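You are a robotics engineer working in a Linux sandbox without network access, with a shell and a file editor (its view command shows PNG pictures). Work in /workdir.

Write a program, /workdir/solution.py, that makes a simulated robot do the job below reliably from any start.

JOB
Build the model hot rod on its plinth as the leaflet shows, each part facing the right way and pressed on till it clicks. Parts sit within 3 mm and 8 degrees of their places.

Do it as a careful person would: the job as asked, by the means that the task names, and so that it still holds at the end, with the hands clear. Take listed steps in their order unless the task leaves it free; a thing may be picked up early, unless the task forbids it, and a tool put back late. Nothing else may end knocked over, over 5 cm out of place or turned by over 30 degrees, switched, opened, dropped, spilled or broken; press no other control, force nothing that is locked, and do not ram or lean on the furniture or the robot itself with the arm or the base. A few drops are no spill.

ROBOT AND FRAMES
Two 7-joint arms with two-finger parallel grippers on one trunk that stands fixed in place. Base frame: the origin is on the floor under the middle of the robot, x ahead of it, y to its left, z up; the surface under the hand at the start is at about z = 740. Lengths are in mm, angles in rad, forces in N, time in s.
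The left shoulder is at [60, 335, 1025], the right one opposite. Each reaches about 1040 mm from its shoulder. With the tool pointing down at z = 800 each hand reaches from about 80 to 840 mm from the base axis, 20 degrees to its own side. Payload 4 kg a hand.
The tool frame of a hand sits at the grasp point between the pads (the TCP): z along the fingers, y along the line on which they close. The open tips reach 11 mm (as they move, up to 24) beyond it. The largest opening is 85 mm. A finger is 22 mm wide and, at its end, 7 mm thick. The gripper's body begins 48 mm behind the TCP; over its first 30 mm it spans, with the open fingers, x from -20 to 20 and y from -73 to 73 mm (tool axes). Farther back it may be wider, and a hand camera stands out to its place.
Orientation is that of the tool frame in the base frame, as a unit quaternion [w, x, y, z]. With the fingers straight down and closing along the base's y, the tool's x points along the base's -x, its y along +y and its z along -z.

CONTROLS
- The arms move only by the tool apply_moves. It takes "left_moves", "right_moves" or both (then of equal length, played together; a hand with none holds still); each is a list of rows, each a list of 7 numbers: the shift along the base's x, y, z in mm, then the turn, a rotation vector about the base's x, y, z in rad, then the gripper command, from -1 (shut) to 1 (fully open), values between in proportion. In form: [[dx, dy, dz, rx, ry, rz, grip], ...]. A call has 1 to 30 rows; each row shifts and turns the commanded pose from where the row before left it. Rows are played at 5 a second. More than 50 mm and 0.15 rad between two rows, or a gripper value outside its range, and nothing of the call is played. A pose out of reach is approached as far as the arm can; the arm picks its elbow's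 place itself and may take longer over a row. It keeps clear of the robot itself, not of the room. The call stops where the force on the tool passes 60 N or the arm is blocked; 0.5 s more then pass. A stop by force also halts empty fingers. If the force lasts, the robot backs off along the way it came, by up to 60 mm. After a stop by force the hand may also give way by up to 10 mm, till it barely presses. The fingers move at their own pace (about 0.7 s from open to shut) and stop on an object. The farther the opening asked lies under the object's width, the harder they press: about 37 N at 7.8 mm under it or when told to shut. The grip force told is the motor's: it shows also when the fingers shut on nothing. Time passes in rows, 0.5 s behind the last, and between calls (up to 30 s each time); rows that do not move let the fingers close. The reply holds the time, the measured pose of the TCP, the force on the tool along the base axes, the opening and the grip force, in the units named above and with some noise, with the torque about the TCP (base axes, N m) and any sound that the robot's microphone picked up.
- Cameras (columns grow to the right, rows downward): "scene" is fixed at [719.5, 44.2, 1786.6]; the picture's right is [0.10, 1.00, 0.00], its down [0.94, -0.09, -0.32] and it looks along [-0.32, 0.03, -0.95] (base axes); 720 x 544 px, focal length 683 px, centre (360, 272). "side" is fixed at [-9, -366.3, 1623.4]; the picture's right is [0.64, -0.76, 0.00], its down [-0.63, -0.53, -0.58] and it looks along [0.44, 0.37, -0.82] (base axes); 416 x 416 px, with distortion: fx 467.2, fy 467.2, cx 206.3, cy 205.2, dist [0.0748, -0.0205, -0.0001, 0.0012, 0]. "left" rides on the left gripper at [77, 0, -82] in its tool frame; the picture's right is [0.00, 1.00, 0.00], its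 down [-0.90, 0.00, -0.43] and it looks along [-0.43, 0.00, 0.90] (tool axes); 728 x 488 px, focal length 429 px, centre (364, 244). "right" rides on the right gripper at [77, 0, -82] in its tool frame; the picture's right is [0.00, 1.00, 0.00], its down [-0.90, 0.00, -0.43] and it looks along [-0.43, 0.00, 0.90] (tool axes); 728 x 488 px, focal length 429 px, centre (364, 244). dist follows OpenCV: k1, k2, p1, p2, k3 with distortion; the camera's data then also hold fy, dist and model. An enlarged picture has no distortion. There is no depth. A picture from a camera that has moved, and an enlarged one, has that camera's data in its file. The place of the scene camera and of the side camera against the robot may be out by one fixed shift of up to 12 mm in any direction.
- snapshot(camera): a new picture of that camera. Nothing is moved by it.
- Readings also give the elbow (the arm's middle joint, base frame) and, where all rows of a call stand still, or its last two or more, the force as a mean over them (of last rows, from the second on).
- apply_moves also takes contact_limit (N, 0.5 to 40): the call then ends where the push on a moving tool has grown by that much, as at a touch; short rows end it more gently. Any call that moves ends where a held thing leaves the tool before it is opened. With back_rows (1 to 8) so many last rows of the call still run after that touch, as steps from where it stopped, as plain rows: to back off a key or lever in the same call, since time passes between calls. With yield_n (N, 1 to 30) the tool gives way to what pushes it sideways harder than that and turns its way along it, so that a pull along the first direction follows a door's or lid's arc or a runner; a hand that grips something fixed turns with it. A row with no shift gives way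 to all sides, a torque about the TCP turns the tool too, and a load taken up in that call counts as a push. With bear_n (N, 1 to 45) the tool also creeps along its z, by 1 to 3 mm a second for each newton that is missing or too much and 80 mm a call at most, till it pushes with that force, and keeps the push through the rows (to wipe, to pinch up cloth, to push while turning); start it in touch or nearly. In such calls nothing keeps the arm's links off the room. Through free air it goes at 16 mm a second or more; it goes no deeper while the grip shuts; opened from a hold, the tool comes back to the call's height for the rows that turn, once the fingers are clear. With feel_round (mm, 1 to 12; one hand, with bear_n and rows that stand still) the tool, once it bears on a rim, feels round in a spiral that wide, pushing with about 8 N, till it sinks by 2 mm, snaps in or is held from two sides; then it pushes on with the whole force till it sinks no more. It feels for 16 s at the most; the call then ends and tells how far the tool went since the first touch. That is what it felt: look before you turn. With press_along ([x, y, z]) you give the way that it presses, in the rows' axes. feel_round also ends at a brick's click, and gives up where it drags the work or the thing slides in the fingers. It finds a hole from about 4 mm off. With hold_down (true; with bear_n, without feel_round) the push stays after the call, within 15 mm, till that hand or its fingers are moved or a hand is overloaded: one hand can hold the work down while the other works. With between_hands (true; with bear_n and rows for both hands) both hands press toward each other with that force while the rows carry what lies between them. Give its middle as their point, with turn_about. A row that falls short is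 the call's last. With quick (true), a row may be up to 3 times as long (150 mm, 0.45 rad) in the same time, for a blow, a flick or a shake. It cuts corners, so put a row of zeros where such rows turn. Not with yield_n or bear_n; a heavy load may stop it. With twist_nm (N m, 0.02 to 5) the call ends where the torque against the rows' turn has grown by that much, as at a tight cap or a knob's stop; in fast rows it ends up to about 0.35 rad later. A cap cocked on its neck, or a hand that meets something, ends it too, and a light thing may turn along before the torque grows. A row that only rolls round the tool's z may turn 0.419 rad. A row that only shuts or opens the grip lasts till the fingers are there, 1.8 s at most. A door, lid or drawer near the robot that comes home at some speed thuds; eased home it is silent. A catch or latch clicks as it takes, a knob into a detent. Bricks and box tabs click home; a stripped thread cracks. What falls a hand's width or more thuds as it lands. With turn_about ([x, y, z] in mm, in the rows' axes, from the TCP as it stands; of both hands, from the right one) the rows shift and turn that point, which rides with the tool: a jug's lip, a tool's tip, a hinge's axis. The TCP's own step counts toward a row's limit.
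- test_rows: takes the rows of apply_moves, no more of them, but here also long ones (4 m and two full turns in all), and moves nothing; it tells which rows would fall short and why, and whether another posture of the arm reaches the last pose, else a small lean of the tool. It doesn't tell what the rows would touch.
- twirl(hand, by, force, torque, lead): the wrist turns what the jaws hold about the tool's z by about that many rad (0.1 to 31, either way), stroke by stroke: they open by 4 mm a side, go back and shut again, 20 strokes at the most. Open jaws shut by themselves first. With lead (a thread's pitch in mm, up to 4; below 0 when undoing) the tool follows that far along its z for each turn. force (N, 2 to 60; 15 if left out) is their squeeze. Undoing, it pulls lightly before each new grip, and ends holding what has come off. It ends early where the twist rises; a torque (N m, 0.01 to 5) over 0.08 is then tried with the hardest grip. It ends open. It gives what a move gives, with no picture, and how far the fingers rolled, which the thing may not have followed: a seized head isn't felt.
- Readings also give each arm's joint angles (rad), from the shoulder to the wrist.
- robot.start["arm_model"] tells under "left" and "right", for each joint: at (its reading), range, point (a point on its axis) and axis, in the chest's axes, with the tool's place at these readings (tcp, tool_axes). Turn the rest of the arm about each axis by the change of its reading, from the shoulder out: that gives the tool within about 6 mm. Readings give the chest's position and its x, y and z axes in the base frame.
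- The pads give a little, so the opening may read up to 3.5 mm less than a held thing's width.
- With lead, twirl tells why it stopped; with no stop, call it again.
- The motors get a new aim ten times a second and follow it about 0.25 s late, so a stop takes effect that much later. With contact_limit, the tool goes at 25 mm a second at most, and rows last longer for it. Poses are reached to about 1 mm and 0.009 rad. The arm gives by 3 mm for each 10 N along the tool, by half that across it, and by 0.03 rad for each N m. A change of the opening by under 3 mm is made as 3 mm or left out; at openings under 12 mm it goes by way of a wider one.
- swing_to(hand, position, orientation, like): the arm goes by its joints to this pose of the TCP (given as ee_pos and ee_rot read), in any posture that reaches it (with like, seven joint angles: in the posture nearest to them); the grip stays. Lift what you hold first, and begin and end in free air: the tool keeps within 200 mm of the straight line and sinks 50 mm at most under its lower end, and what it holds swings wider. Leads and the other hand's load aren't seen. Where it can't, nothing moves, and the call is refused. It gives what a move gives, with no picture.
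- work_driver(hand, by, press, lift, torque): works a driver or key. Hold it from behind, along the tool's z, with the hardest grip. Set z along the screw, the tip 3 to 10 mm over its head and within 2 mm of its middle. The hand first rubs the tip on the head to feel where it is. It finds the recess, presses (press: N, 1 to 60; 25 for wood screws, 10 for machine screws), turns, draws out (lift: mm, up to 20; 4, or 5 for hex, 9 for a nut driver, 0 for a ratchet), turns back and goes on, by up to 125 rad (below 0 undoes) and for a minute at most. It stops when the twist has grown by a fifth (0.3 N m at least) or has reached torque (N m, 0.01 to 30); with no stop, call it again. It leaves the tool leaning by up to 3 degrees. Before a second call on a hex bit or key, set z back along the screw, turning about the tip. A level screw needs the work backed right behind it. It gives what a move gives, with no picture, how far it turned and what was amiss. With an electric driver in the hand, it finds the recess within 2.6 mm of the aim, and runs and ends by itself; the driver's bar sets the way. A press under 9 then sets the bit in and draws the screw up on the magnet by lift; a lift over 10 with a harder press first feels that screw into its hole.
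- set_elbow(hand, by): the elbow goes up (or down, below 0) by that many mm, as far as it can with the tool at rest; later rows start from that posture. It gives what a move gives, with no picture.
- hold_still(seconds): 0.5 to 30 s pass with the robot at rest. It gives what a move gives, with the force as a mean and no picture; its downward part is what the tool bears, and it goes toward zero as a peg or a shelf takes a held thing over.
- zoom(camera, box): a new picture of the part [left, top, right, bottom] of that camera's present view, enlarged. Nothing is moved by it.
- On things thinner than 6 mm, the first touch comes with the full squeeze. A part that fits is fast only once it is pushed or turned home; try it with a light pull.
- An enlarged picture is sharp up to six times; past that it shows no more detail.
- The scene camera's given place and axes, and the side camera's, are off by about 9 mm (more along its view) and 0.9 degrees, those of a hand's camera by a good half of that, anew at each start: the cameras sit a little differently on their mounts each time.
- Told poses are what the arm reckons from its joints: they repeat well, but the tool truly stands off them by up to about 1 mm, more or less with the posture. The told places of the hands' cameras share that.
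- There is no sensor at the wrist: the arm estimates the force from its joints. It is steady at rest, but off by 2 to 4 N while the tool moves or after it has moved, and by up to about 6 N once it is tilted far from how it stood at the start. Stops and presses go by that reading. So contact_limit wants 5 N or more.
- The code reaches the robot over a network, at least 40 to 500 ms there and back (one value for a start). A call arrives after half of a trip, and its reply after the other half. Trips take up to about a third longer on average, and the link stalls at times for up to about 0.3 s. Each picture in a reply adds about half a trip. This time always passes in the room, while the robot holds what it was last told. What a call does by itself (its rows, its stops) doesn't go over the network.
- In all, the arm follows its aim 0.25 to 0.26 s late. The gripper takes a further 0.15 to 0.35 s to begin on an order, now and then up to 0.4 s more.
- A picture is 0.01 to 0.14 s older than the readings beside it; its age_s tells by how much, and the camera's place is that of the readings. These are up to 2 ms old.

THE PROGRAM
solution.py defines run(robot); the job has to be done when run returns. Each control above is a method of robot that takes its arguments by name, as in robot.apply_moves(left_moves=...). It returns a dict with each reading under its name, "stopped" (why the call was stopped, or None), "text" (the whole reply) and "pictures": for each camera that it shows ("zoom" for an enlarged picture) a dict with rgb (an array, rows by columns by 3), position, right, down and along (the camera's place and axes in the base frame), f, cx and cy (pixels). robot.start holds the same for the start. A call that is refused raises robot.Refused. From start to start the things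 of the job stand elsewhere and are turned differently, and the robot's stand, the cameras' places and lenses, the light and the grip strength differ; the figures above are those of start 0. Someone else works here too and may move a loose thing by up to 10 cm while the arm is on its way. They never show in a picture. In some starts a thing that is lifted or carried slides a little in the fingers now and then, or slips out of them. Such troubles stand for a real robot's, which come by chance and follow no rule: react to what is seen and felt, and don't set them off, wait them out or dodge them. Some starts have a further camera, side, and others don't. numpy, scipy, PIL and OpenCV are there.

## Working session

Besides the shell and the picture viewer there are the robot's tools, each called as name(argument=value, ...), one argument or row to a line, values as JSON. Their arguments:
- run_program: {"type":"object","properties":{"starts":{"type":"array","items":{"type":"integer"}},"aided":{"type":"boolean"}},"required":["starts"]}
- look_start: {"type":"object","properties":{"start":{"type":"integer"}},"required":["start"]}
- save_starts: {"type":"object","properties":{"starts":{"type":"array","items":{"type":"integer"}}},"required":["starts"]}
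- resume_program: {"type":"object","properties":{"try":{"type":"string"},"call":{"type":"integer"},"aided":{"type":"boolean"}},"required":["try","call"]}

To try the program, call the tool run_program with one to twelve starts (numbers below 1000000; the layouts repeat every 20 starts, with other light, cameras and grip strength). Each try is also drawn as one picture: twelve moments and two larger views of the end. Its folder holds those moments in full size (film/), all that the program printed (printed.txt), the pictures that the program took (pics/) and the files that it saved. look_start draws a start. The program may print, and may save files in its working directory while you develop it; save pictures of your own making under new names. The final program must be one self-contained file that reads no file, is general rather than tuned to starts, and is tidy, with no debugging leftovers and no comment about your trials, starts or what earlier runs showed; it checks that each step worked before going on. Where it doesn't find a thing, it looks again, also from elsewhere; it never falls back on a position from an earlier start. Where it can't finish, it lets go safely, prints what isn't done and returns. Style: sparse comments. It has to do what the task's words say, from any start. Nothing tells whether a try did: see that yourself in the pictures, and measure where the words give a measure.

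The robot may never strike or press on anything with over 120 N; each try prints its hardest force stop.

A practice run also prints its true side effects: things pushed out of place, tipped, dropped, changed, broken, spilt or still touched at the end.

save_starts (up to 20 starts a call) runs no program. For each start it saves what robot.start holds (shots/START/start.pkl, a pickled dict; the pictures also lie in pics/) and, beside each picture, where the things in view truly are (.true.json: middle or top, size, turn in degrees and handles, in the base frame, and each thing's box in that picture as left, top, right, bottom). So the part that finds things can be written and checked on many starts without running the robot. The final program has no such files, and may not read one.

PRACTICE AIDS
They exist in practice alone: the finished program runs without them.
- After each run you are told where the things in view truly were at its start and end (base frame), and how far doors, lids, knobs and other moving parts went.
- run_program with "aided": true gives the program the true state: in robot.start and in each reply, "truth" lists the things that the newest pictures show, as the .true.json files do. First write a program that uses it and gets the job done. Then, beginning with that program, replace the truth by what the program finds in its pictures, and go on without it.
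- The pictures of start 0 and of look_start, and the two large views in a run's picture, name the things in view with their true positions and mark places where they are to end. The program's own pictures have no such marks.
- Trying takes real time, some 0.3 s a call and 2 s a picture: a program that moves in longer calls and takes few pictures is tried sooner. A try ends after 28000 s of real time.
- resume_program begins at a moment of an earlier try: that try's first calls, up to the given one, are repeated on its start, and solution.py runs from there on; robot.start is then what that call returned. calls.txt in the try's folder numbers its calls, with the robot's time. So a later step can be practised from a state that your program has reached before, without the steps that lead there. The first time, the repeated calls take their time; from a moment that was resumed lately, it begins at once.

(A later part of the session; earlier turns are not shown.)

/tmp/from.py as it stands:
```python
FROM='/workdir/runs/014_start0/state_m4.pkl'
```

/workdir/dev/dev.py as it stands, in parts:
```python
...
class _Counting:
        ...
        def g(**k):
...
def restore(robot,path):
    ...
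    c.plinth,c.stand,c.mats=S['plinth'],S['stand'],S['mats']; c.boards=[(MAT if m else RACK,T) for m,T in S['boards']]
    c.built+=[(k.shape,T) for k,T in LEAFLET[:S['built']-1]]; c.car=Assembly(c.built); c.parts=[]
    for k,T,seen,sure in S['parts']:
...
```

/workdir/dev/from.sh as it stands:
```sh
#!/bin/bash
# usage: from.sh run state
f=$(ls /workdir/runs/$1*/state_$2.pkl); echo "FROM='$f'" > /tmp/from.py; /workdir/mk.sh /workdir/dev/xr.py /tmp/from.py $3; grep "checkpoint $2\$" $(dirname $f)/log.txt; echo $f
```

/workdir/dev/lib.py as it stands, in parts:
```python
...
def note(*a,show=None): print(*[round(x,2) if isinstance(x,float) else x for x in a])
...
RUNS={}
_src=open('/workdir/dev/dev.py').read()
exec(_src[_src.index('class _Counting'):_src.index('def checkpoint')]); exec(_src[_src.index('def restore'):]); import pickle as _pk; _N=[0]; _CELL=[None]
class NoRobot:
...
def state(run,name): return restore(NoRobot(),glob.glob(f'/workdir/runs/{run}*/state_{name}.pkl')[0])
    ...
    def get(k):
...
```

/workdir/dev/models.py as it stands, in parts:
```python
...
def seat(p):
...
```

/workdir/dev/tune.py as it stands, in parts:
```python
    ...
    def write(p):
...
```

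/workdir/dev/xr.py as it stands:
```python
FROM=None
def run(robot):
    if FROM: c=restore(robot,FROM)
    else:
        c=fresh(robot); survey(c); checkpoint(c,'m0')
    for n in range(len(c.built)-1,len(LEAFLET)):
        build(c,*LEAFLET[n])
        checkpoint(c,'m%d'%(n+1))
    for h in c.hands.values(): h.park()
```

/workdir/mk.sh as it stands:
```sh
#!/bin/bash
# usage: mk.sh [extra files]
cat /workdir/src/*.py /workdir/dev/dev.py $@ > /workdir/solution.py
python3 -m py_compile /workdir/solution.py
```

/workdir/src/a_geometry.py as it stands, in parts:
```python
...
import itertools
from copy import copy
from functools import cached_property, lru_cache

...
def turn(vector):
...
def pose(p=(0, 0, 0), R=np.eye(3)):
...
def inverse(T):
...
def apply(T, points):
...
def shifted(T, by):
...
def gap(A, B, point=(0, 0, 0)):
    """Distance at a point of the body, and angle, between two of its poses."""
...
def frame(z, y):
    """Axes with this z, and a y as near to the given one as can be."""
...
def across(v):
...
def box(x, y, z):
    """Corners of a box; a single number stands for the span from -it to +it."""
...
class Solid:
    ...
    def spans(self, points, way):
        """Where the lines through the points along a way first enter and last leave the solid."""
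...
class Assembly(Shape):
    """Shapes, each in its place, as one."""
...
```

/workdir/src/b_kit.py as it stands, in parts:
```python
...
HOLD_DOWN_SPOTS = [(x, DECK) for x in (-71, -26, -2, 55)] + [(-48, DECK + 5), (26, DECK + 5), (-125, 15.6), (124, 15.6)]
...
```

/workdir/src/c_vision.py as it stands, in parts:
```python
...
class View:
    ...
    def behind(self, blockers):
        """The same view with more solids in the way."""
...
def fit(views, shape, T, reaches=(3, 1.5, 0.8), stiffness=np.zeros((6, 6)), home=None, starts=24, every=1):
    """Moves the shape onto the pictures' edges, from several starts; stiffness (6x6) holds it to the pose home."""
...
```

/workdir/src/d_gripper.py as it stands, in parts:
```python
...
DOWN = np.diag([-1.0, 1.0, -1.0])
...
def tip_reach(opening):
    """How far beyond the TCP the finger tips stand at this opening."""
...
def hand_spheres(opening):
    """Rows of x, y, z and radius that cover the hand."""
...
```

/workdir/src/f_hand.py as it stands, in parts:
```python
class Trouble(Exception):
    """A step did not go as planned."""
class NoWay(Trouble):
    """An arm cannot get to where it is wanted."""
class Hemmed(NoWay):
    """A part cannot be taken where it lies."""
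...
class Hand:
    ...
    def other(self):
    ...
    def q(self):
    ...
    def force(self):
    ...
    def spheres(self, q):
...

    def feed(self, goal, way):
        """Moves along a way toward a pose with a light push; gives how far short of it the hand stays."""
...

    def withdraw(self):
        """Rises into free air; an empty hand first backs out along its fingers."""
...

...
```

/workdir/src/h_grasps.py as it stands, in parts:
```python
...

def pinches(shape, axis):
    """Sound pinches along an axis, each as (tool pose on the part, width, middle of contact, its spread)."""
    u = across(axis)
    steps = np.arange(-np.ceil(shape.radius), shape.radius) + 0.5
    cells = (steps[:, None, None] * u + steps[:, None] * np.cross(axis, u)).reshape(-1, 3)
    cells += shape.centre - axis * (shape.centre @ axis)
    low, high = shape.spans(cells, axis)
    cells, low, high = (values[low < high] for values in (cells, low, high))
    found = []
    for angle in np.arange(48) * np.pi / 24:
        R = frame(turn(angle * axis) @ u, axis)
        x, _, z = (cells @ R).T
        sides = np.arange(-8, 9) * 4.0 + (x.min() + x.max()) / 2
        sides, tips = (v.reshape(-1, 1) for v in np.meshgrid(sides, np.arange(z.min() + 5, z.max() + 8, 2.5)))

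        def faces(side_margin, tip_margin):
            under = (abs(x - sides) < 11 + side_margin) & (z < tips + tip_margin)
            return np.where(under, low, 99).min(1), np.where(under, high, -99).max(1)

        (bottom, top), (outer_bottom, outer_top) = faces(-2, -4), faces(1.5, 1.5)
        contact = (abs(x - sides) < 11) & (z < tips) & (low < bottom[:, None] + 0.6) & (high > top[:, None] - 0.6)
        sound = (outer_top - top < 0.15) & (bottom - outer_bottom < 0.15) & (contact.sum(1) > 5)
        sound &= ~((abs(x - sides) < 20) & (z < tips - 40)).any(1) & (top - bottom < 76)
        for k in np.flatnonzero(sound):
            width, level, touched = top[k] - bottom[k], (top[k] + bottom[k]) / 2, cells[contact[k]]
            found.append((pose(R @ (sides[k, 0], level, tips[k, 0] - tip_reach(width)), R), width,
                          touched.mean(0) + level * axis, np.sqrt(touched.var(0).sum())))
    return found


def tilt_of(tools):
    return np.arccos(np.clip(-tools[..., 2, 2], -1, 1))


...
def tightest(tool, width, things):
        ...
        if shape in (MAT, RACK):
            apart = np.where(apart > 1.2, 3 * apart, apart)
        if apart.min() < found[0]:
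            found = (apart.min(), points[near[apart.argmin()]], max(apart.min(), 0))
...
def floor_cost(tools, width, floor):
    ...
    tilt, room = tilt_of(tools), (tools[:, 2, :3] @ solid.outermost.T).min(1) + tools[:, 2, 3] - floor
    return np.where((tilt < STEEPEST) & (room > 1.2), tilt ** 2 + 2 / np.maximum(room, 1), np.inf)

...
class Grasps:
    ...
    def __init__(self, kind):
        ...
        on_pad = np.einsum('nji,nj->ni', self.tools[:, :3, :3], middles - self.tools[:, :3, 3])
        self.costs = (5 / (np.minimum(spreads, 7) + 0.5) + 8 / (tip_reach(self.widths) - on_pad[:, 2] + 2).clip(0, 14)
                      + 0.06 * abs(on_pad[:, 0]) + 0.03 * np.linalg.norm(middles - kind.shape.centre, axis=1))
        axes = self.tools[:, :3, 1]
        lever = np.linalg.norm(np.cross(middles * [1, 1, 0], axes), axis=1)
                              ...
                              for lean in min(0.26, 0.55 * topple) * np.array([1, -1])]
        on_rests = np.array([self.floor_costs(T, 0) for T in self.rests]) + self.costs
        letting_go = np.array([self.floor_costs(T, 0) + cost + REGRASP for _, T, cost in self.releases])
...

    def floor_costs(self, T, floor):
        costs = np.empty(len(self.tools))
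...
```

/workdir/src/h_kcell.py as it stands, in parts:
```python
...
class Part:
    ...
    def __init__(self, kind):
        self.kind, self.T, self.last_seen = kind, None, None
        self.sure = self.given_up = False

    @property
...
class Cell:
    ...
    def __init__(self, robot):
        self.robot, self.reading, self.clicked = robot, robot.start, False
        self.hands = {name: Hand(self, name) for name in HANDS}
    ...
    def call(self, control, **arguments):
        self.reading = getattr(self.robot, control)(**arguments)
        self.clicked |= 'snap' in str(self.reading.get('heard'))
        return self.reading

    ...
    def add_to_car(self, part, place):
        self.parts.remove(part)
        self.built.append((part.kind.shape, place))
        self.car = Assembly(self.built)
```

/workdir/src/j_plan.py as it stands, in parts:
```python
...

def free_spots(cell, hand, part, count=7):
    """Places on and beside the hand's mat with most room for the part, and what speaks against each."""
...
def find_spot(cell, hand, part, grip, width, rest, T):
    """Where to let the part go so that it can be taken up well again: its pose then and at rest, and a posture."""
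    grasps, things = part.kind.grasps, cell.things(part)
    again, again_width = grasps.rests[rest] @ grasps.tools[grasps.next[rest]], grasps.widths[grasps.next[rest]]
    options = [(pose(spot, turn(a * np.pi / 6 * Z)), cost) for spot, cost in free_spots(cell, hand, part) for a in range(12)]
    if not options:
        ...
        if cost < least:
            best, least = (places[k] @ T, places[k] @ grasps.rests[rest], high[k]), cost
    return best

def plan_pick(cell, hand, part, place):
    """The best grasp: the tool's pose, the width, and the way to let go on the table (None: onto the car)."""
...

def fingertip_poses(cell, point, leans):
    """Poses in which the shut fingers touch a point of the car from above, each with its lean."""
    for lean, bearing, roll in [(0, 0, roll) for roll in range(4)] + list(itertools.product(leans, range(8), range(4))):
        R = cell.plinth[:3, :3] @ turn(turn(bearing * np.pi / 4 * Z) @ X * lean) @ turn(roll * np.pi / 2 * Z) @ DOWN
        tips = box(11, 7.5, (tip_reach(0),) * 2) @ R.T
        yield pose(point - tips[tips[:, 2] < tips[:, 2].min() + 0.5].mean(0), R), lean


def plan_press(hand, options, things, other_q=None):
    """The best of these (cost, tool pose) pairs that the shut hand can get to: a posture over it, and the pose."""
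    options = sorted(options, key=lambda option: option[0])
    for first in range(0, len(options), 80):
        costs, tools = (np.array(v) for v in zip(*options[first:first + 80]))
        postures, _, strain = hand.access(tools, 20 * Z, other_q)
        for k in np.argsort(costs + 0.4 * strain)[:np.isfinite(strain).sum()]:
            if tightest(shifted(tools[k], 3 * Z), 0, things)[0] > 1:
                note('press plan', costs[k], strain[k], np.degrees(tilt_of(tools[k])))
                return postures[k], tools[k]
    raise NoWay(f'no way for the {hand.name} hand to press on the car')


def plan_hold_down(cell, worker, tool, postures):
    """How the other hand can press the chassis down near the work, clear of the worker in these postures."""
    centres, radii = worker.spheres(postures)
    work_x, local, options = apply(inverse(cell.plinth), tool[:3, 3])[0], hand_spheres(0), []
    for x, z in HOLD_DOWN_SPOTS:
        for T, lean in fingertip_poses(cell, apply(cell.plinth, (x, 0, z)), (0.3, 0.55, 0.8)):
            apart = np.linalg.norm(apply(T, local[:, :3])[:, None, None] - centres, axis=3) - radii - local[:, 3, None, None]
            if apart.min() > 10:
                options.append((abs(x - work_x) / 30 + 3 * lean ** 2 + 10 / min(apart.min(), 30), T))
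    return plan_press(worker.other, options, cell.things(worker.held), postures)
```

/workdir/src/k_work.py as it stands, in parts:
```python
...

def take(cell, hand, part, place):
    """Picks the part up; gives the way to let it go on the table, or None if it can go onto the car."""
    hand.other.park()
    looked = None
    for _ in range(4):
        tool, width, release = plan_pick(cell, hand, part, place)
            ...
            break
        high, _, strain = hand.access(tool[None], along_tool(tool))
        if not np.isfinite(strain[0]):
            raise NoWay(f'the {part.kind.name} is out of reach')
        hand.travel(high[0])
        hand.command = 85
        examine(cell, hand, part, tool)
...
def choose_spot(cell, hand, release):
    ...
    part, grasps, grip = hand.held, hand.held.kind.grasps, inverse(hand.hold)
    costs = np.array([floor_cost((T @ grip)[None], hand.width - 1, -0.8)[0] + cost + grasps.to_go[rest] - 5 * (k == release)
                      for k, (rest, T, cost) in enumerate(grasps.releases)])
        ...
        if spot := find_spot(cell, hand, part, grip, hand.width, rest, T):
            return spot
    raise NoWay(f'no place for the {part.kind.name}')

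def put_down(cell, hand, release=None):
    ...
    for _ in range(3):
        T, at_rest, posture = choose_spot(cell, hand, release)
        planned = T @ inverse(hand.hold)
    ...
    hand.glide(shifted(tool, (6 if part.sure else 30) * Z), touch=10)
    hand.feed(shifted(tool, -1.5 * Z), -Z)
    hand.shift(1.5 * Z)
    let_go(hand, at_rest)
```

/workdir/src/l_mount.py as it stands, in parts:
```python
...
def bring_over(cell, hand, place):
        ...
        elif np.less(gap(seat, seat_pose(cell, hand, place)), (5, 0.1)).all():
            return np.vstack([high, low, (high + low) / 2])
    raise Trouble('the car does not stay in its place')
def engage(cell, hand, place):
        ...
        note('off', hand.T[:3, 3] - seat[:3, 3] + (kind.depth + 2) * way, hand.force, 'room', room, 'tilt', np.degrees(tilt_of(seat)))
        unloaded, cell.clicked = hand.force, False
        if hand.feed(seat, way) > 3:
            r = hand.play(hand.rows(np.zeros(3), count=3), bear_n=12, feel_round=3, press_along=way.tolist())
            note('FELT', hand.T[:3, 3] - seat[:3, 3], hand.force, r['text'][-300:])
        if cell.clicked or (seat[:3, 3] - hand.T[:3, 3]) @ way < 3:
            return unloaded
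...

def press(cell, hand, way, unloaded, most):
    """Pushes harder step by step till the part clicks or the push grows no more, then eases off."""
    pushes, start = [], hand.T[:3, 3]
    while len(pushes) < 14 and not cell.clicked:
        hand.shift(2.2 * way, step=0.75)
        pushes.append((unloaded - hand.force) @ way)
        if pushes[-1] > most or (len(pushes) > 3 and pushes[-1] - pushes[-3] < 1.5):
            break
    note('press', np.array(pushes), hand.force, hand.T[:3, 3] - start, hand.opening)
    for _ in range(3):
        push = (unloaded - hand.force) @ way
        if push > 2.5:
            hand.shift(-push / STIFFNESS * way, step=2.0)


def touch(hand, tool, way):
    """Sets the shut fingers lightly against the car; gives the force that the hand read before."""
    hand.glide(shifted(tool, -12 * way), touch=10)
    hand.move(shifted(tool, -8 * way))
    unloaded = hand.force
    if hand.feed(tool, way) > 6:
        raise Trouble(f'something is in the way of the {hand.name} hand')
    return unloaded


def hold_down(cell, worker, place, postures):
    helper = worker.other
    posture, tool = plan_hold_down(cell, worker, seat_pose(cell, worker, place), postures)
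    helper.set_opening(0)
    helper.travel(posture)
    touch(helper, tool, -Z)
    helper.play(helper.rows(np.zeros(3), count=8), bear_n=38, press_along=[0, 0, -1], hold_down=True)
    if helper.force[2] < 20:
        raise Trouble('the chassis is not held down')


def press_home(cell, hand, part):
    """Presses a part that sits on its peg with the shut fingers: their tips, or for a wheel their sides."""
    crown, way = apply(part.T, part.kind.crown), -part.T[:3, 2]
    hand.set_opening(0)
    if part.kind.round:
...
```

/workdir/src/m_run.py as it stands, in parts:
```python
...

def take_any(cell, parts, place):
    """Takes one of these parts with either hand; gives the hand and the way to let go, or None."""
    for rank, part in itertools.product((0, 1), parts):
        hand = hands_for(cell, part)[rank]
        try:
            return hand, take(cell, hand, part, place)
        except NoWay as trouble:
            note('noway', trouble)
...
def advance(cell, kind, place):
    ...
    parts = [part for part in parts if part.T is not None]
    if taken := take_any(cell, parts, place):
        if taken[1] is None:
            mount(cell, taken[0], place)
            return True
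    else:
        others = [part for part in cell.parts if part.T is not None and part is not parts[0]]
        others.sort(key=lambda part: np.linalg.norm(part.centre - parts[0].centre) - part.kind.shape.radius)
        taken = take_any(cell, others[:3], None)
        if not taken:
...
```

View /workdir/pics/sf.png

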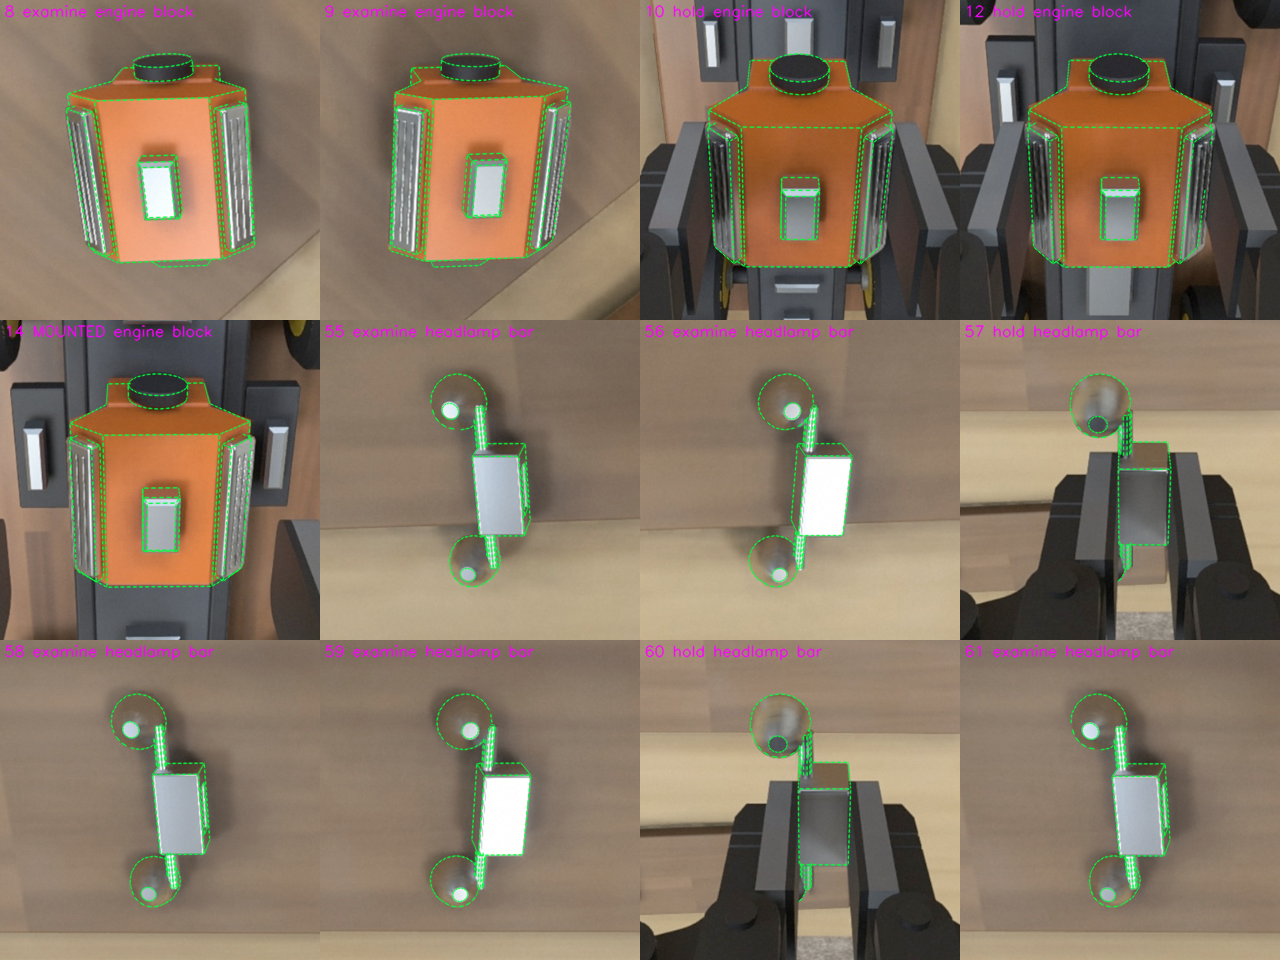

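```bash
cd /workdir && python3 - <<'EOF'
p='src/h_grasps.py'; s=open(p).read()
i=s.index('def pinches'); j=s.index('def tilt_of')
s=s[:i]+'''def pinches(shape, axis):
    """Sound pinches along an axis, each as (tool pose on the part, width, middle of contact, its spread)."""
    u = across(axis)
    steps = np.arange(-np.ceil(shape.radius), shape.radius) + 0.5
    cells = (steps[:, None, None] * u + steps[:, None] * np.cross(axis, u)).reshape(-1, 3)
    cells += shape.centre - axis * (shape.centre @ axis)
    low, high = shape.spans(cells, axis)
    cells, low, high = (values[low < high] for values in (cells, low, high))
    found, pitch = [], np.sqrt(len(cells)) / 18 + 0.5
    for angle in np.arange(48) * np.pi / 24:
        R = frame(turn(angle * axis) @ u, axis)
        x, _, z = (cells @ R).T
        sides = np.arange(-12, 13) * 1.3 * pitch + (x.min() + x.max()) / 2
        sides, tips = (v.reshape(-1, 1) for v in np.meshgrid(sides, np.arange(z.min() + 5, z.max() + 8, pitch)))

        def faces(margin):
            under = (abs(x - sides) < 11 + margin) & (z < tips + margin)
            return np.where(under, low, 99).min(1), np.where(under, high, -99).max(1)

        (bottom, top), (outer_bottom, outer_top) = faces(-1.5), faces(1.5)
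        contact = (abs(x - sides) < 11) & (z < tips) & (low < bottom[:, None] + 0.6) & (high > top[:, None] - 0.6)
        sound = (outer_top - top < 0.25) & (bottom - outer_bottom < 0.25) & (contact.sum(1) > 5)
        sound &= ~((abs(x - sides) < 20) & (z < tips - 40)).any(1) & (top - bottom < 76)
        for k in np.flatnonzero(sound):
            width, level, touched = top[k] - bottom[k], (top[k] + bottom[k]) / 2, cells[contact[k]]
            found.append((pose(R @ (sides[k, 0], level, tips[k, 0] - tip_reach(width)), R), width,
                          touched.mean(0) + level * axis, np.sqrt(touched.var(0).sum())))
    return found


'''+s[j:]
s=s.replace("            apart = np.where(apart > 1.2, 3 * apart, apart)\n","            apart = np.where(apart > 0, 3 * apart + 1.3, apart)\n")
s=s.replace("return np.where((tilt < STEEPEST) & (room > 1.2), tilt ** 2 + 2 / np.maximum(room, 1), np.inf)","return np.where((tilt < STEEPEST) & (room > 0.1), tilt ** 2 + 2 / np.maximum(room, 1), np.inf)")
s=s.replace('''        self.costs = (5 / (np.minimum(spreads, 7) + 0.5) + 8 / (tip_reach(self.widths) - on_pad[:, 2] + 2).clip(0, 14)
                      + 0.06 * abs(on_pad[:, 0]) + 0.03 * np.linalg.norm(middles - kind.shape.centre, axis=1))
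''','''        depths = np.minimum(tip_reach(self.widths) - on_pad[:, 2], 12 - abs(on_pad[:, 0])).clip(1, 12)
        self.costs = (5 / (np.minimum(spreads, 7) + 0.5) + 9 / depths
                      + 0.03 * np.linalg.norm(middles - kind.shape.centre, axis=1))
''')
i=s.index('        on_rests = np.array'); j=s.index('    def floor_costs')
s=s[:i]+'''        self.taking = np.array([self.floor_costs(T, 0) for T in self.rests]) + self.costs
        self.leaving = np.array([self.floor_costs(T, 0) + cost + REGRASP for _, T, cost in self.releases])

'''+s[j:]
open(p,'w').write(s)

p='src/j_plan.py'; s=open(p).read()
s=s.replace('''def free_spots(''','''class Routes:
    """For one hand: the cost of putting a part on with each grasp, and of getting there by turning it over."""

    def __init__(self, cell, hand, part, place):
        grasps, M = part.kind.grasps, cell.plinth @ place
        self.mount = grasps.mount_costs(M)
        self.mount += strains(hand, grasps, M, self.mount + grasps.costs, lambda _: 25 * M[:3, 2])
        self.rooms = Rooms(grasps, M, cell.things(part), np.isfinite(self.mount))
        for costs in grasps.taking:
            while not self.rooms.settle((costs + self.direct).argmin()):
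                pass
        rests = [rest for rest, _, _ in grasps.releases]
        stale = np.array([6.0 * part.rests.count(rest) for rest in rests])
        self.to_go = np.full(len(grasps.rests), 99.0)
        for _ in range(5):
            self.onward = grasps.leaving + (self.to_go[rests] + stale)[:, None]
            totals = grasps.taking + np.minimum(self.direct, self.onward.min(0))
            self.to_go, self.next = totals.min(1).clip(0, 99), totals.argmin(1)

    @property
    def direct(self):
        return self.mount + room_cost(self.rooms.bounds)


def free_spots(''')
s=s.replace('''    again, again_width = grasps.rests[rest] @ grasps.tools[grasps.next[rest]], grasps.widths[grasps.next[rest]]
''','''    following = part.routes.next[rest]
    again, again_width = grasps.rests[rest] @ grasps.tools[following], grasps.widths[following]
''')
s=s.replace("best, least = (places[k] @ T, places[k] @ grasps.rests[rest], high[k]), cost","best, least = (places[k], high[k]), cost")
s=s.replace('''"""Where to let the part go so that it can be taken up well again: its pose then and at rest, and a posture."""''','''"""Where to let the part go, turned as T, so that it can be taken up well again; and a posture over there."""''')
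i=s.index('def plan_pick'); j=s.index('def fingertip_poses')
s=s[:i]+'''def plan_pick(cell, hand, part, aside):
    """The best grasp: the tool's pose, the width, and the way to let go on the table (None: onto the car)."""
    grasps, routes, things, plans = part.kind.grasps, part.routes, cell.things(part), []
    for T in spun(part.kind, part.T):
        pick = grasps.costs + grasps.floor_costs(T, cell.floor_at(part.centre))
        pick += strains(hand, grasps, T, pick, along_tool)
        rooms = Rooms(grasps, T, things, np.isfinite(pick))
        onward, spot_searches = routes.onward + 3, 0
        elsewhere = onward.min(0)
        while spot_searches < 8:
            direct = routes.direct + (np.inf if aside else 0)
            total = pick + room_cost(rooms.bounds) + np.minimum(direct, elsewhere)
            k = total.argmin()
            if not np.isfinite(total[k]):
                break
            if not rooms.settle(k) or (direct[k] <= elsewhere[k] and not routes.rooms.settle(k)):
                continue
            tool, width = T @ grasps.tools[k], grasps.widths[k]
            if not np.isfinite(hand.access(tool[None], along_tool(tool))[2][0]):
                pick[grasps.family == grasps.family[k]] = np.inf
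                continue
            release = None if direct[k] <= elsewhere[k] else onward[:, k].argmin()
            if release is None or find_spot(cell, hand, part, grasps.tools[k], width, *grasps.releases[release][:2]):
                plans.append((total[k], T, tool, width, release))
                break
            onward[release, grasps.family == grasps.family[k]] = np.inf
            elsewhere, spot_searches = onward.min(0), spot_searches + 1
    if not plans:
        raise Hemmed(f'no way to take the {part.kind.name}')
    cost, part.T, *plan = min(plans, key=lambda found: found[0])
    note('plan', part.kind.name, hand.name, cost, 'up', part.T[2, :3], 'tilt', np.degrees(tilt_of(plan[0])), 'w', plan[1],
         'room', tightest(plan[0], plan[1], things)[0], None if plan[2] is None else grasps.releases[plan[2]][1][2, :3])
    return plan


'''+s[j:]
i=s.index('def fingertip_poses')
s=s[:i]+'''def fingertip_poses(cell, point, leans):
    """Poses in which the shut fingers touch a point of the car from above, each with its lean."""
    for lean, bearing, roll in [(0, 0, roll) for roll in range(4)] + list(itertools.product(leans, range(8), range(4))):
        R = cell.plinth[:3, :3] @ turn(turn(bearing * np.pi / 4 * Z) @ X * lean) @ turn(roll * np.pi / 2 * Z) @ DOWN
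        tips = box(11, 7.5, (tip_reach(0),) * 2) @ R.T
        yield pose(point - tips[tips[:, 2] < tips[:, 2].min() + 0.5].mean(0), R), lean


def plan_press(hand, options, way, things, other_q=None):
    """The best of these (cost, tool pose) pairs for the shut hand: the pose, and the postures from free air to it."""
    options = sorted(options, key=lambda option: option[0])
    for first in range(0, len(options), 80):
        costs, tools = (np.array(v) for v in zip(*options[first:first + 80]))
        high, low, strain = hand.access(tools, -20 * way, other_q)
        for k in np.argsort(costs + 0.4 * strain)[:np.isfinite(strain).sum()]:
            if tightest(shifted(tools[k], -3 * way), 0, things)[0] > 1:
                note('press plan', costs[k], strain[k], np.degrees(tilt_of(tools[k])))
                return tools[k], np.linspace(high[k], low[k], 3)
    raise NoWay(f'no way for the {hand.name} hand to press on the car')


def plan_hold_down(cell, worker, tool, postures):
    """How the other hand can press the chassis down near the work, clear of the worker in these postures."""
    centres, radii = worker.spheres(postures)
    work_x, local, options = apply(inverse(cell.plinth), tool[:3, 3])[0], hand_spheres(0), []
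    for x, z in HOLD_DOWN_SPOTS:
        for T, lean in fingertip_poses(cell, apply(cell.plinth, (x, 0, z)), (0.3, 0.55, 0.8)):
            apart = np.linalg.norm(apply(T, local[:, :3])[:, None, None] - centres, axis=3) - radii - local[:, 3, None, None]
            if apart.min() > 10:
                options.append((abs(x - work_x) / 30 + 3 * lean ** 2 + 10 / min(apart.min(), 30), T))
    return plan_press(worker.other, options, -Z, cell.things(), postures)
'''
open(p,'w').write(s)

p='src/k_work.py'; s=open(p).read()
s=s.replace('''def take(cell, hand, part, place):
    """Picks the part up; gives the way to let it go on the table, or None if it can go onto the car."""
    hand.other.park()
    looked = None
''','''def take(cell, hand, part, place, aside):
    """Picks the part up; gives the way to let it go on the table, or None if it can go onto the car."""
    hand.other.park()
    part.routes, looked = Routes(cell, hand, part, place), None
''')
s=s.replace("plan_pick(cell, hand, part, place)","plan_pick(cell, hand, part, aside)")
s=s.replace('''        high, _, strain = hand.access(tool[None], along_tool(tool))
        if not np.isfinite(strain[0]):
            raise NoWay(f'the {part.kind.name} is out of reach')
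        hand.travel(high[0])
''','''        hand.travel(hand.access(tool[None], along_tool(tool))[0][0])
''')
s=s.replace("cost + grasps.to_go[rest] - 5 * (k == release)","cost + part.routes.to_go[rest] - 8 * (k == release)")
s=s.replace('''            return spot
''','''            return rest, spot[0] @ T, spot[0] @ grasps.rests[rest], spot[1]
''')
s=s.replace("        T, at_rest, posture = choose_spot","        rest, T, at_rest, posture = choose_spot")
s=s.replace('''    hand.feed(shifted(tool, -1.5 * Z), -Z)
    hand.shift(1.5 * Z)
    let_go(hand, at_rest)
''','''    hand.feed(shifted(tool, -2 * Z), -Z, 3)
    let_go(hand, at_rest)
    part.rests.append(rest)
''')
open(p,'w').write(s)

p='src/f_hand.py'; s=open(p).read()
i=s.index('    def feed('); j=s.index('    def withdraw')
s=s[:i]+'''    def feed(self, goal, way, force):
        """Moves along a way toward a pose till the push reaches a force; gives how far short of it the hand stays."""
        unloaded = self.force
        self.shift(((goal[:3, 3] - self.T[:3, 3]) @ way + 1) * way, step=1.0, contact_limit=6)
        for _ in range(25):
            short = (goal[:3, 3] - self.T[:3, 3]) @ way
            if short < 1.2 or (unloaded - self.force) @ way > force:
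                break
            self.shift(1.8 * way, step=0.9)
        note('fed', short, self.T[:3, 3] - goal[:3, 3], self.force)
        return short

'''+s[j:]
open(p,'w').write(s)

p='src/h_kcell.py'; s=open(p).read()
s=s.replace("        self.sure = self.given_up = False","        self.sure = self.given_up = False\n        self.routes, self.rests = None, []")
s=s.replace("self.robot, self.reading, self.clicked = robot, robot.start, False","self.robot, self.reading, self.clicks = robot, robot.start, 0")
s=s.replace("""        self.clicked |= 'snap' in str(self.reading.get('heard'))
""","""        heard = str(self.reading.get('heard'))
        self.clicks += heard.count('snap') - heard.count('pop')
""")
open(p,'w').write(s)
p='dev/dev.py'; s=open(p).read()
s=s.replace("c.car=Assembly(c.built); c.parts=[]","c.car=Assembly(c.built); c.parts=[]; c.clicks=S['built']-1")
open(p,'w').write(s)

p='src/l_mount.py'; s=open(p).read()
s=s.replace("return np.vstack([high, low, (high + low) / 2])","return np.linspace(high[0], low[0], 3)")
s=s.replace("""        unloaded, cell.clicked = hand.force, False
        if hand.feed(seat, way) > 3:""","""        unloaded = hand.force
        if hand.feed(seat, way, 9) > 3:""")
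s=s.replace("        if cell.clicked or (seat[:3, 3] - hand.T[:3, 3]) @ way < 3:","        if cell.clicks == len(cell.built) or (seat[:3, 3] - hand.T[:3, 3]) @ way < 3:")
i=s.index('def press(')
s=s[:i]+'''def press(cell, hand, way, unloaded, most):
    """Pushes harder step by step till there is a click or the push grows no more, then eases off."""
    pushes, start, wanted = [], hand.T[:3, 3], min(cell.clicks + 1, len(cell.built))
    while len(pushes) < 14 and cell.clicks < wanted:
        hand.shift(2.2 * way, step=0.75)
        pushes.append((unloaded - hand.force) @ way)
        if pushes[-1] > most or (len(pushes) > 3 and pushes[-1] - pushes[-3] < 1.5):
            break
    note('press', np.array(pushes), hand.force, hand.T[:3, 3] - start, hand.opening)
    hand.shift(-max((unloaded - hand.force) @ way - 4, 0) / STIFFNESS * way, step=2.0)


def touch(hand, tool, way):
    """Sets the shut fingers lightly against the car; gives the force that the hand read before."""
    hand.glide(shifted(tool, -12 * way), touch=10)
    hand.move(shifted(tool, -8 * way))
    unloaded = hand.force
    if hand.feed(tool, way, 5) > 6:
        raise Trouble(f'something is in the way of the {hand.name} hand')
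    return unloaded


def hold_down(cell, worker, tool, postures):
    helper = worker.other
    tool, postures = plan_hold_down(cell, worker, tool, postures)
    helper.set_opening(0)
    helper.travel(postures[0])
    touch(helper, tool, -Z)
    helper.play(helper.rows(np.zeros(3), count=8), bear_n=38, press_along=[0, 0, -1], hold_down=True)
    if helper.force[2] < 20:
        raise Trouble('the chassis is not held down')


def press_home(cell, hand, kind, place):
    """Presses a part that sits on its peg with the shut fingers: their tips, or for a wheel their sides."""
    crown, way = apply(cell.plinth @ place, kind.crown), -(cell.plinth @ place)[:3, 2]
    if kind.round:
        beside = crown - 11 * way + (tip_reach(0) - 7) * Z
        options = [(0, pose(beside, frame(-Z, side * np.cross(way, Z)))) for side in (1, -1)]
    else:
        options = [(8 * lean ** 2, T) for T, lean in fingertip_poses(cell, crown, (0.2, 0.4))]
    hand.other.park()
    tool, postures = plan_press(hand, options, way, cell.things())
    hand.set_opening(0)
    hand.travel(postures[0])
    if kind.round:
        hold_down(cell, hand, tool, postures)
    press(cell, hand, way, touch(hand, tool, way), 36)
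    hand.withdraw()
    hand.other.withdraw()


def mount(cell, hand, place):
    """Sets the held part on its peg or axle and presses it on as far as the grip allows."""
    postures = bring_over(cell, hand, place)
    if hand.held.kind.round:
        hold_down(cell, hand, seat_pose(cell, hand, place), postures)
    unloaded = engage(cell, hand, place)
    press(cell, hand, -(cell.plinth @ place)[:3, 2], unloaded, 30)
    let_go(hand, cell.plinth @ place)
    hand.other.withdraw()


def secure(cell, hand, part, place):
    """Sees to it that the part has clicked on and sits in its place, and that none has popped out again."""
    kind = part.kind
    earlier = sorted(LEAFLET[:len(cell.built) - 1], key=lambda step: gap(step[1], place)[0])
    for suspect in [(kind, place)] + earlier * cell.popped:
        if cell.clicks < len(cell.built):
            with suppress(NoWay):
                press_home(cell, hand, *suspect)
    views = [hand.look(part.centre, kind.shape.radius + 15).behind(cell.fixtures())]
    T = fit(views, kind.shape, part.T, (3, 1.5, 0.8), springs(2, 0.1))
    in_place = judge(views, kind.shape, T)[1] > 0.3 and kind.same(T, part.T, 2.0, 0.07)
    note('MOUNTED', kind.name, cell.clicks == len(cell.built), judge(views, kind.shape, T)[1], inverse(part.T) @ T, show=(views, kind.shape, T))
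    if cell.clicks < len(cell.built) and not in_place:
        part.T, part.sure = T, False
        raise Trouble(f'the {kind.name} has not clicked on')
    cell.add_to_car(part, place)
'''
open(p,'w').write(s)
p='src/h_kcell.py'; s=open(p).read()
s=s.replace("""heard.count('pop')
""","""heard.count('pop')
        self.popped |= 'pop' in heard
""").replace("self.robot, self.reading, self.clicks = robot, robot.start, 0","self.robot, self.reading = robot, robot.start\n        self.clicks, self.popped = 0, False")
s=s.replace("""        self.parts.remove(part)
""","""        self.parts.remove(part)
        self.clicks, self.popped = len(self.built), False
""")
open(p,'w').write(s)
p='src/a_geometry.py'; s=open(p).read()
s=s.replace("from copy import copy\n","from contextlib import suppress\nfrom copy import copy\n")
open(p,'w').write(s)
p='src/m_run.py'; s=open(p).read()
s=s.replace('''def take_any(cell, parts, place):
    """Takes one of these parts with either hand; gives the hand and the way to let go, or None."""
    for rank, part in itertools.product((0, 1), parts):
        hand = hands_for(cell, part)[rank]
        try:
            return hand, take(cell, hand, part, place)
''','''def take_any(cell, parts, aside=False):
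    """Takes one of these parts with either hand; gives the hand and the way to let go, or None."""
    for rank, part in itertools.product((0, 1), parts):
        hand = hands_for(cell, part)[rank]
        place = next(place for kind, place in LEAFLET[len(cell.built) - 1:] if kind is part.kind)
        try:
            return hand, take(cell, hand, part, place, aside)
''')
s=s.replace('''    if taken := take_any(cell, parts, place):
        if taken[1] is None:
            mount(cell, taken[0], place)
            return True
''','''    if taken := take_any(cell, parts):
        hand, release = taken
        if release is None:
            part = hand.held
            mount(cell, hand, place)
            secure(cell, hand, part, place)
            return True
''').replace("take_any(cell, others[:3], None)","take_any(cell, others[:3], aside=True)")
open(p,'w').write(s)
EOF
cat > dev/routes.py <<'EOF'
import sys; sys.path.insert(0,'/workdir/dev')
from lib import *
c=state('012','s')
for n,(k,place) in enumerate(LEAFLET):
    part=next(p for p in c.parts if p.kind is k)
    if len(sys.argv)==1 or any(a in k.name for a in sys.argv[1:]):
        t=time.time(); g=k.grasps; t1=time.time(); h=c.hands[k.side]
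        ho=h.other; q,cost=ho.postures(pose([300,450*ho.side,1030],DOWN)); c.reading[ho.name+'_joint angles']=q[0].tolist()
        R=Routes(c,h,part,place); print(k.name,len(g.tools),'%.1fs %.1fs'%(t1-t,time.time()-t1)); direct=R.direct
        for r,T in enumerate(g.rests):
            n=R.next[r]; o=R.onward[:,n].argmin(); tool=T@g.tools[n]
            print('  ',r,T[2,:3].round(1),'go %.1f'%R.to_go[r],'w %.1f'%g.widths[n],'c %.1f'%g.costs[n],'tilt %.0f'%np.degrees(tilt_of(tool)),
              'mount %.0f room %.1f'%(np.degrees(tilt_of(place@g.tools[n])),R.rooms.bounds[n]) if direct[n]<=R.onward[o,n] else '-> %d tilt %.0f'%(g.releases[o][0],np.degrees(tilt_of(g.releases[o][1]@g.tools[n]))))
    c.add_to_car(part,place)
EOF
python3 dev/routes.py lamp winds column seat roll tank radi scoop
```

```text
air scoop 60068 2.1s 0.2s
   0 [-0.4 -0.  -0.9] go 18.2 w 25.9 c 3.9 tilt 51 -> 6 tilt 31
   1 [-0.2  1.   0.1] go 11.0 w 28.1 c 3.8 tilt 69 mount 15 room 2.4
   2 [-0.2 -1.   0.1] go 10.7 w 28.1 c 3.8 tilt 69 mount 15 room 2.8
   3 [-0.  0.  1.] go 4.9 w 28.1 c 2.9 tilt 0 mount 0 room 4.4
   4 [ 1. -0.  0.] go 13.7 w 24.8 c 5.0 tilt 68 mount 23 room 4.0
   5 [0.8 0.  0.6] go 6.7 w 25.1 c 3.5 tilt 50 mount 0 room 9.2
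   6 [-1.  -0.   0.3] go 7.3 w 25.9 c 2.9 tilt 66 mount 8 room 5.4
headlamp bar 53784 1.9s 0.2s
   0 [-1.  0.  0.] go 12.6 w 57.7 c 4.9 tilt 67 mount 22 room 7.7
   1 [ 1. -0. -0.] go 22.0 w 21.4 c 6.5 tilt 60 -> 2 tilt 15
   2 [-0.  0.  1.] go 6.3 w 57.7 c 4.0 tilt 0 mount 0 room 4.3
radiator 54398 2.0s 0.3s
   0 [ 1. -0.  0.] go 14.0 w 33.8 c 3.0 tilt 52 -> 2 tilt 38
   1 [-1. -0. -0.] go 14.0 w 33.8 c 3.0 tilt 52 -> 2 tilt 38
   2 [-0. -0.  1.] go 4.0 w 33.8 c 1.9 tilt 0 mount 0 room 3.4
   3 [ 0. -1.  0.] go 12.2 w 11.8 c 1.7 tilt 45 -> 2 tilt 45
   4 [ 0.  1. -0.] go 12.2 w 11.8 c 1.7 tilt 45 -> 2 tilt 45
   5 [ 0.   0.4 -0.9] go 19.7 w 11.8 c 1.7 tilt 34 -> 4 tilt 30
   6 [ 0.  -0.4 -0.9] go 19.7 w 11.8 c 1.7 tilt 34 -> 3 tilt 30
steering column 49696 1.5s 0.2s
   0 [-0.  -1.   0.1] go 19.4 w 14.4 c 3.9 tilt 7 -> 4 tilt 60
   1 [0.  1.  0.1] go 19.4 w 14.4 c 3.9 tilt 7 -> 4 tilt 60
   2 [-1.   0.   0.2] go 11.6 w 22.9 c 5.8 tilt 68 mount 8 room 3.6
   3 [ 1.  0. -0.] go 14.2 w 22.5 c 5.5 tilt 70 mount 23 room 4.5
   4 [-0.  0.  1.] go 6.6 w 22.9 c 4.0 tilt 0 mount 0 room 6.0
   5 [-0.4 -0.  -0.9] go 21.2 w 13.2 c 3.3 tilt 51 -> 2 tilt 29
seat 86824 3.1s 0.3s
   0 [-0.  1.  0.] go 13.5 w 8.6 c 2.2 tilt 53 -> 4 tilt 38
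   1 [-0. -1. -0.] go 13.3 w 8.6 c 5.4 tilt 67 mount 23 room 4.0
   2 [-1. -0.  0.] go 14.9 w 21.4 c 3.1 tilt 28 -> 4 tilt 60
   3 [ 0.8  0.  -0.6] go 16.2 w 21.4 c 2.1 tilt 66 -> 4 tilt 45
   4 [-0. -0.  1.] go 4.9 w 8.6 c 3.2 tilt 3 mount 3 room 4.9
seat 86824 0.0s 0.3s
   0 [-0.  1.  0.] go 13.7 w 8.6 c 2.2 tilt 53 -> 4 tilt 38
   1 [-0. -1. -0.] go 13.7 w 8.6 c 2.2 tilt 52 -> 4 tilt 38
   2 [-1. -0.  0.] go 15.0 w 21.4 c 3.1 tilt 28 -> 4 tilt 60
   3 [ 0.8  0.  -0.6] go 16.3 w 21.4 c 2.1 tilt 66 -> 4 tilt 45
   4 [-0. -0.  1.] go 5.1 w 8.6 c 3.2 tilt 3 mount 3 room 4.9
windscreen 56516 1.9s 0.2s
   0 [-1. -0.  0.] go 15.4 w 50.7 c 4.5 tilt 66 mount 22 room 4.5
   1 [ 0.9 -0.  -0.4] go 19.9 w 50.8 c 4.9 tilt 60 -> 2 tilt 38
   2 [0. 0. 1.] go 4.4 w 50.8 c 1.8 tilt 0 mount 0 room 4.3
tank 36616 1.5s 0.3s
   0 [-1.  -0.   0.1] go 13.2 w 40.8 c 2.5 tilt 60 -> 2 tilt 22
   1 [ 1.  -0.   0.1] go 8.3 w 40.8 c 2.7 tilt 68 mount 15 room 3.1
   2 [-0. -0.  1.] go 4.4 w 23.9 c 2.0 tilt 0 mount 0 room 3.0
   3 [ 0. -1.  0.] go 11.0 w 23.9 c 2.7 tilt 68 mount 22 room 2.7
   4 [-0.  1. -0.] go 12.0 w 23.9 c 3.5 tilt 68 mount 23 room 3.4
   5 [-0. -0. -1.] go 18.4 w 40.8 c 2.8 tilt 38 -> 1 tilt 60
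roll bar 58994 2.4s 0.4s
   0 [ 1.   0.  -0.1] go 16.2 w 44.9 c 4.4 tilt 64 mount 30 room 3.7
   1 [-1.  -0.  -0.1] go 16.3 w 44.9 c 3.7 tilt 64 -> 2 tilt 30
   2 [0. 0. 1.] go 4.2 w 44.9 c 2.6 tilt 0 mount 0 room 4.8
   3 [-0.  1. -0.] go 12.4 w 4.9 c 2.0 tilt 39 -> 2 tilt 52
   4 [ 0. -1. -0.] go 12.4 w 5.2 c 4.0 tilt 69 mount 22 room 2.5
```

```bash
cd /workdir && dev/from.sh 015 m9
```

```text
728 t1239 r459 v55 == checkpoint m9
/workdir/runs/015_start0/state_m9.pkl
```

resume_program(
  try="015_start0",
  call=728,
)

```text
start 0: the program crashed; ended at 3171 s after 1113 calls; force stops 0; side effects: none; picture: runs/020_start0/film.png
truly, at the start (base frame, mm): chassis plinth middle [520.0, 70.0, 767.0], turned -90.0 degrees; narrow wheel middle [339.0, 421.0, 768.0], turned -87.0 degrees; narrow wheel middle [344.0, 331.0, 768.0], turned -87.0 degrees; wide wheel middle [361.0, -154.0, 773.0], turned -96.0 degrees; wide wheel middle [352.0, -244.0, 773.0], turned -96.0 degrees; engine block middle [435.0, 259.0, 766.0], turned -139.0 degrees; ribbed blower middle [642.0, 350.0, 750.0], turned 82.0 degrees; air scoop middle [445.0, 495.0, 751.0], turned -164.0 degrees; radiator middle [604.0, 292.0, 754.0], turned -126.0 degrees; headlamp bar middle [438.0, 370.0, 754.0], turned 88.0 degrees; exhaust stack middle [522.0, 415.0, 765.0], turned 90.0 degrees; exhaust stack middle [567.0, 408.0, 755.0], turned -1.0 degrees; car body middle [438.0, -210.0, 766.0], turned 43.0 degrees; bucket seat middle [567.0, -323.0, 759.0], turned -173.0 degrees; bucket seat middle [400.0, -278.0, 755.0], turned -12.0 degrees; steering column middle [431.0, -326.0, 754.0], turned -89.0 degrees
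truly, at the end (base frame, mm): chassis plinth middle [525.0, 59.0, 767.0], turned -91.0 degrees; narrow wheel middle [485.0, 148.0, 777.0], turned -91.0 degrees; narrow wheel middle [569.0, 146.0, 777.0], turned -91.0 degrees; wide wheel middle [479.0, -16.0, 782.0], turned -91.0 degrees; wide wheel middle [568.0, -18.0, 782.0], turned -91.0 degrees; engine block middle [526.0, 103.0, 806.0], turned -91.0 degrees; ribbed blower middle [526.0, 111.0, 828.0], turned -91.0 degrees; air scoop middle [526.0, 108.0, 842.0], turned -90.0 degrees; radiator middle [527.0, 146.0, 811.0], turned -91.0 degrees; headlamp bar middle [528.0, 163.0, 800.0], turned -90.0 degrees; exhaust stack middle [560.0, 106.0, 806.0], turned -91.0 degrees; exhaust stack middle [493.0, 107.0, 805.0], turned 89.0 degrees; car body middle [525.0, 33.0, 806.0], turned -92.0 degrees; bucket seat middle [537.0, 16.0, 819.0], turned -92.0 degrees; bucket seat middle [511.0, 17.0, 819.0], turned -94.0 degrees; steering column middle [512.0, 45.0, 819.0], turned -95.0 degrees
Traceback (most recent call last):
  File "solution.py", line 2392, in run
    build(c,*LEAFLET[n])
    ~~~~~^^^^^^^^^^^^^^^
  File "solution.py", line 2330, in build
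    raise Trouble(f'the {kind.name} could not be put on')
<run_path>.Trouble: the windscreen could not be put on
```

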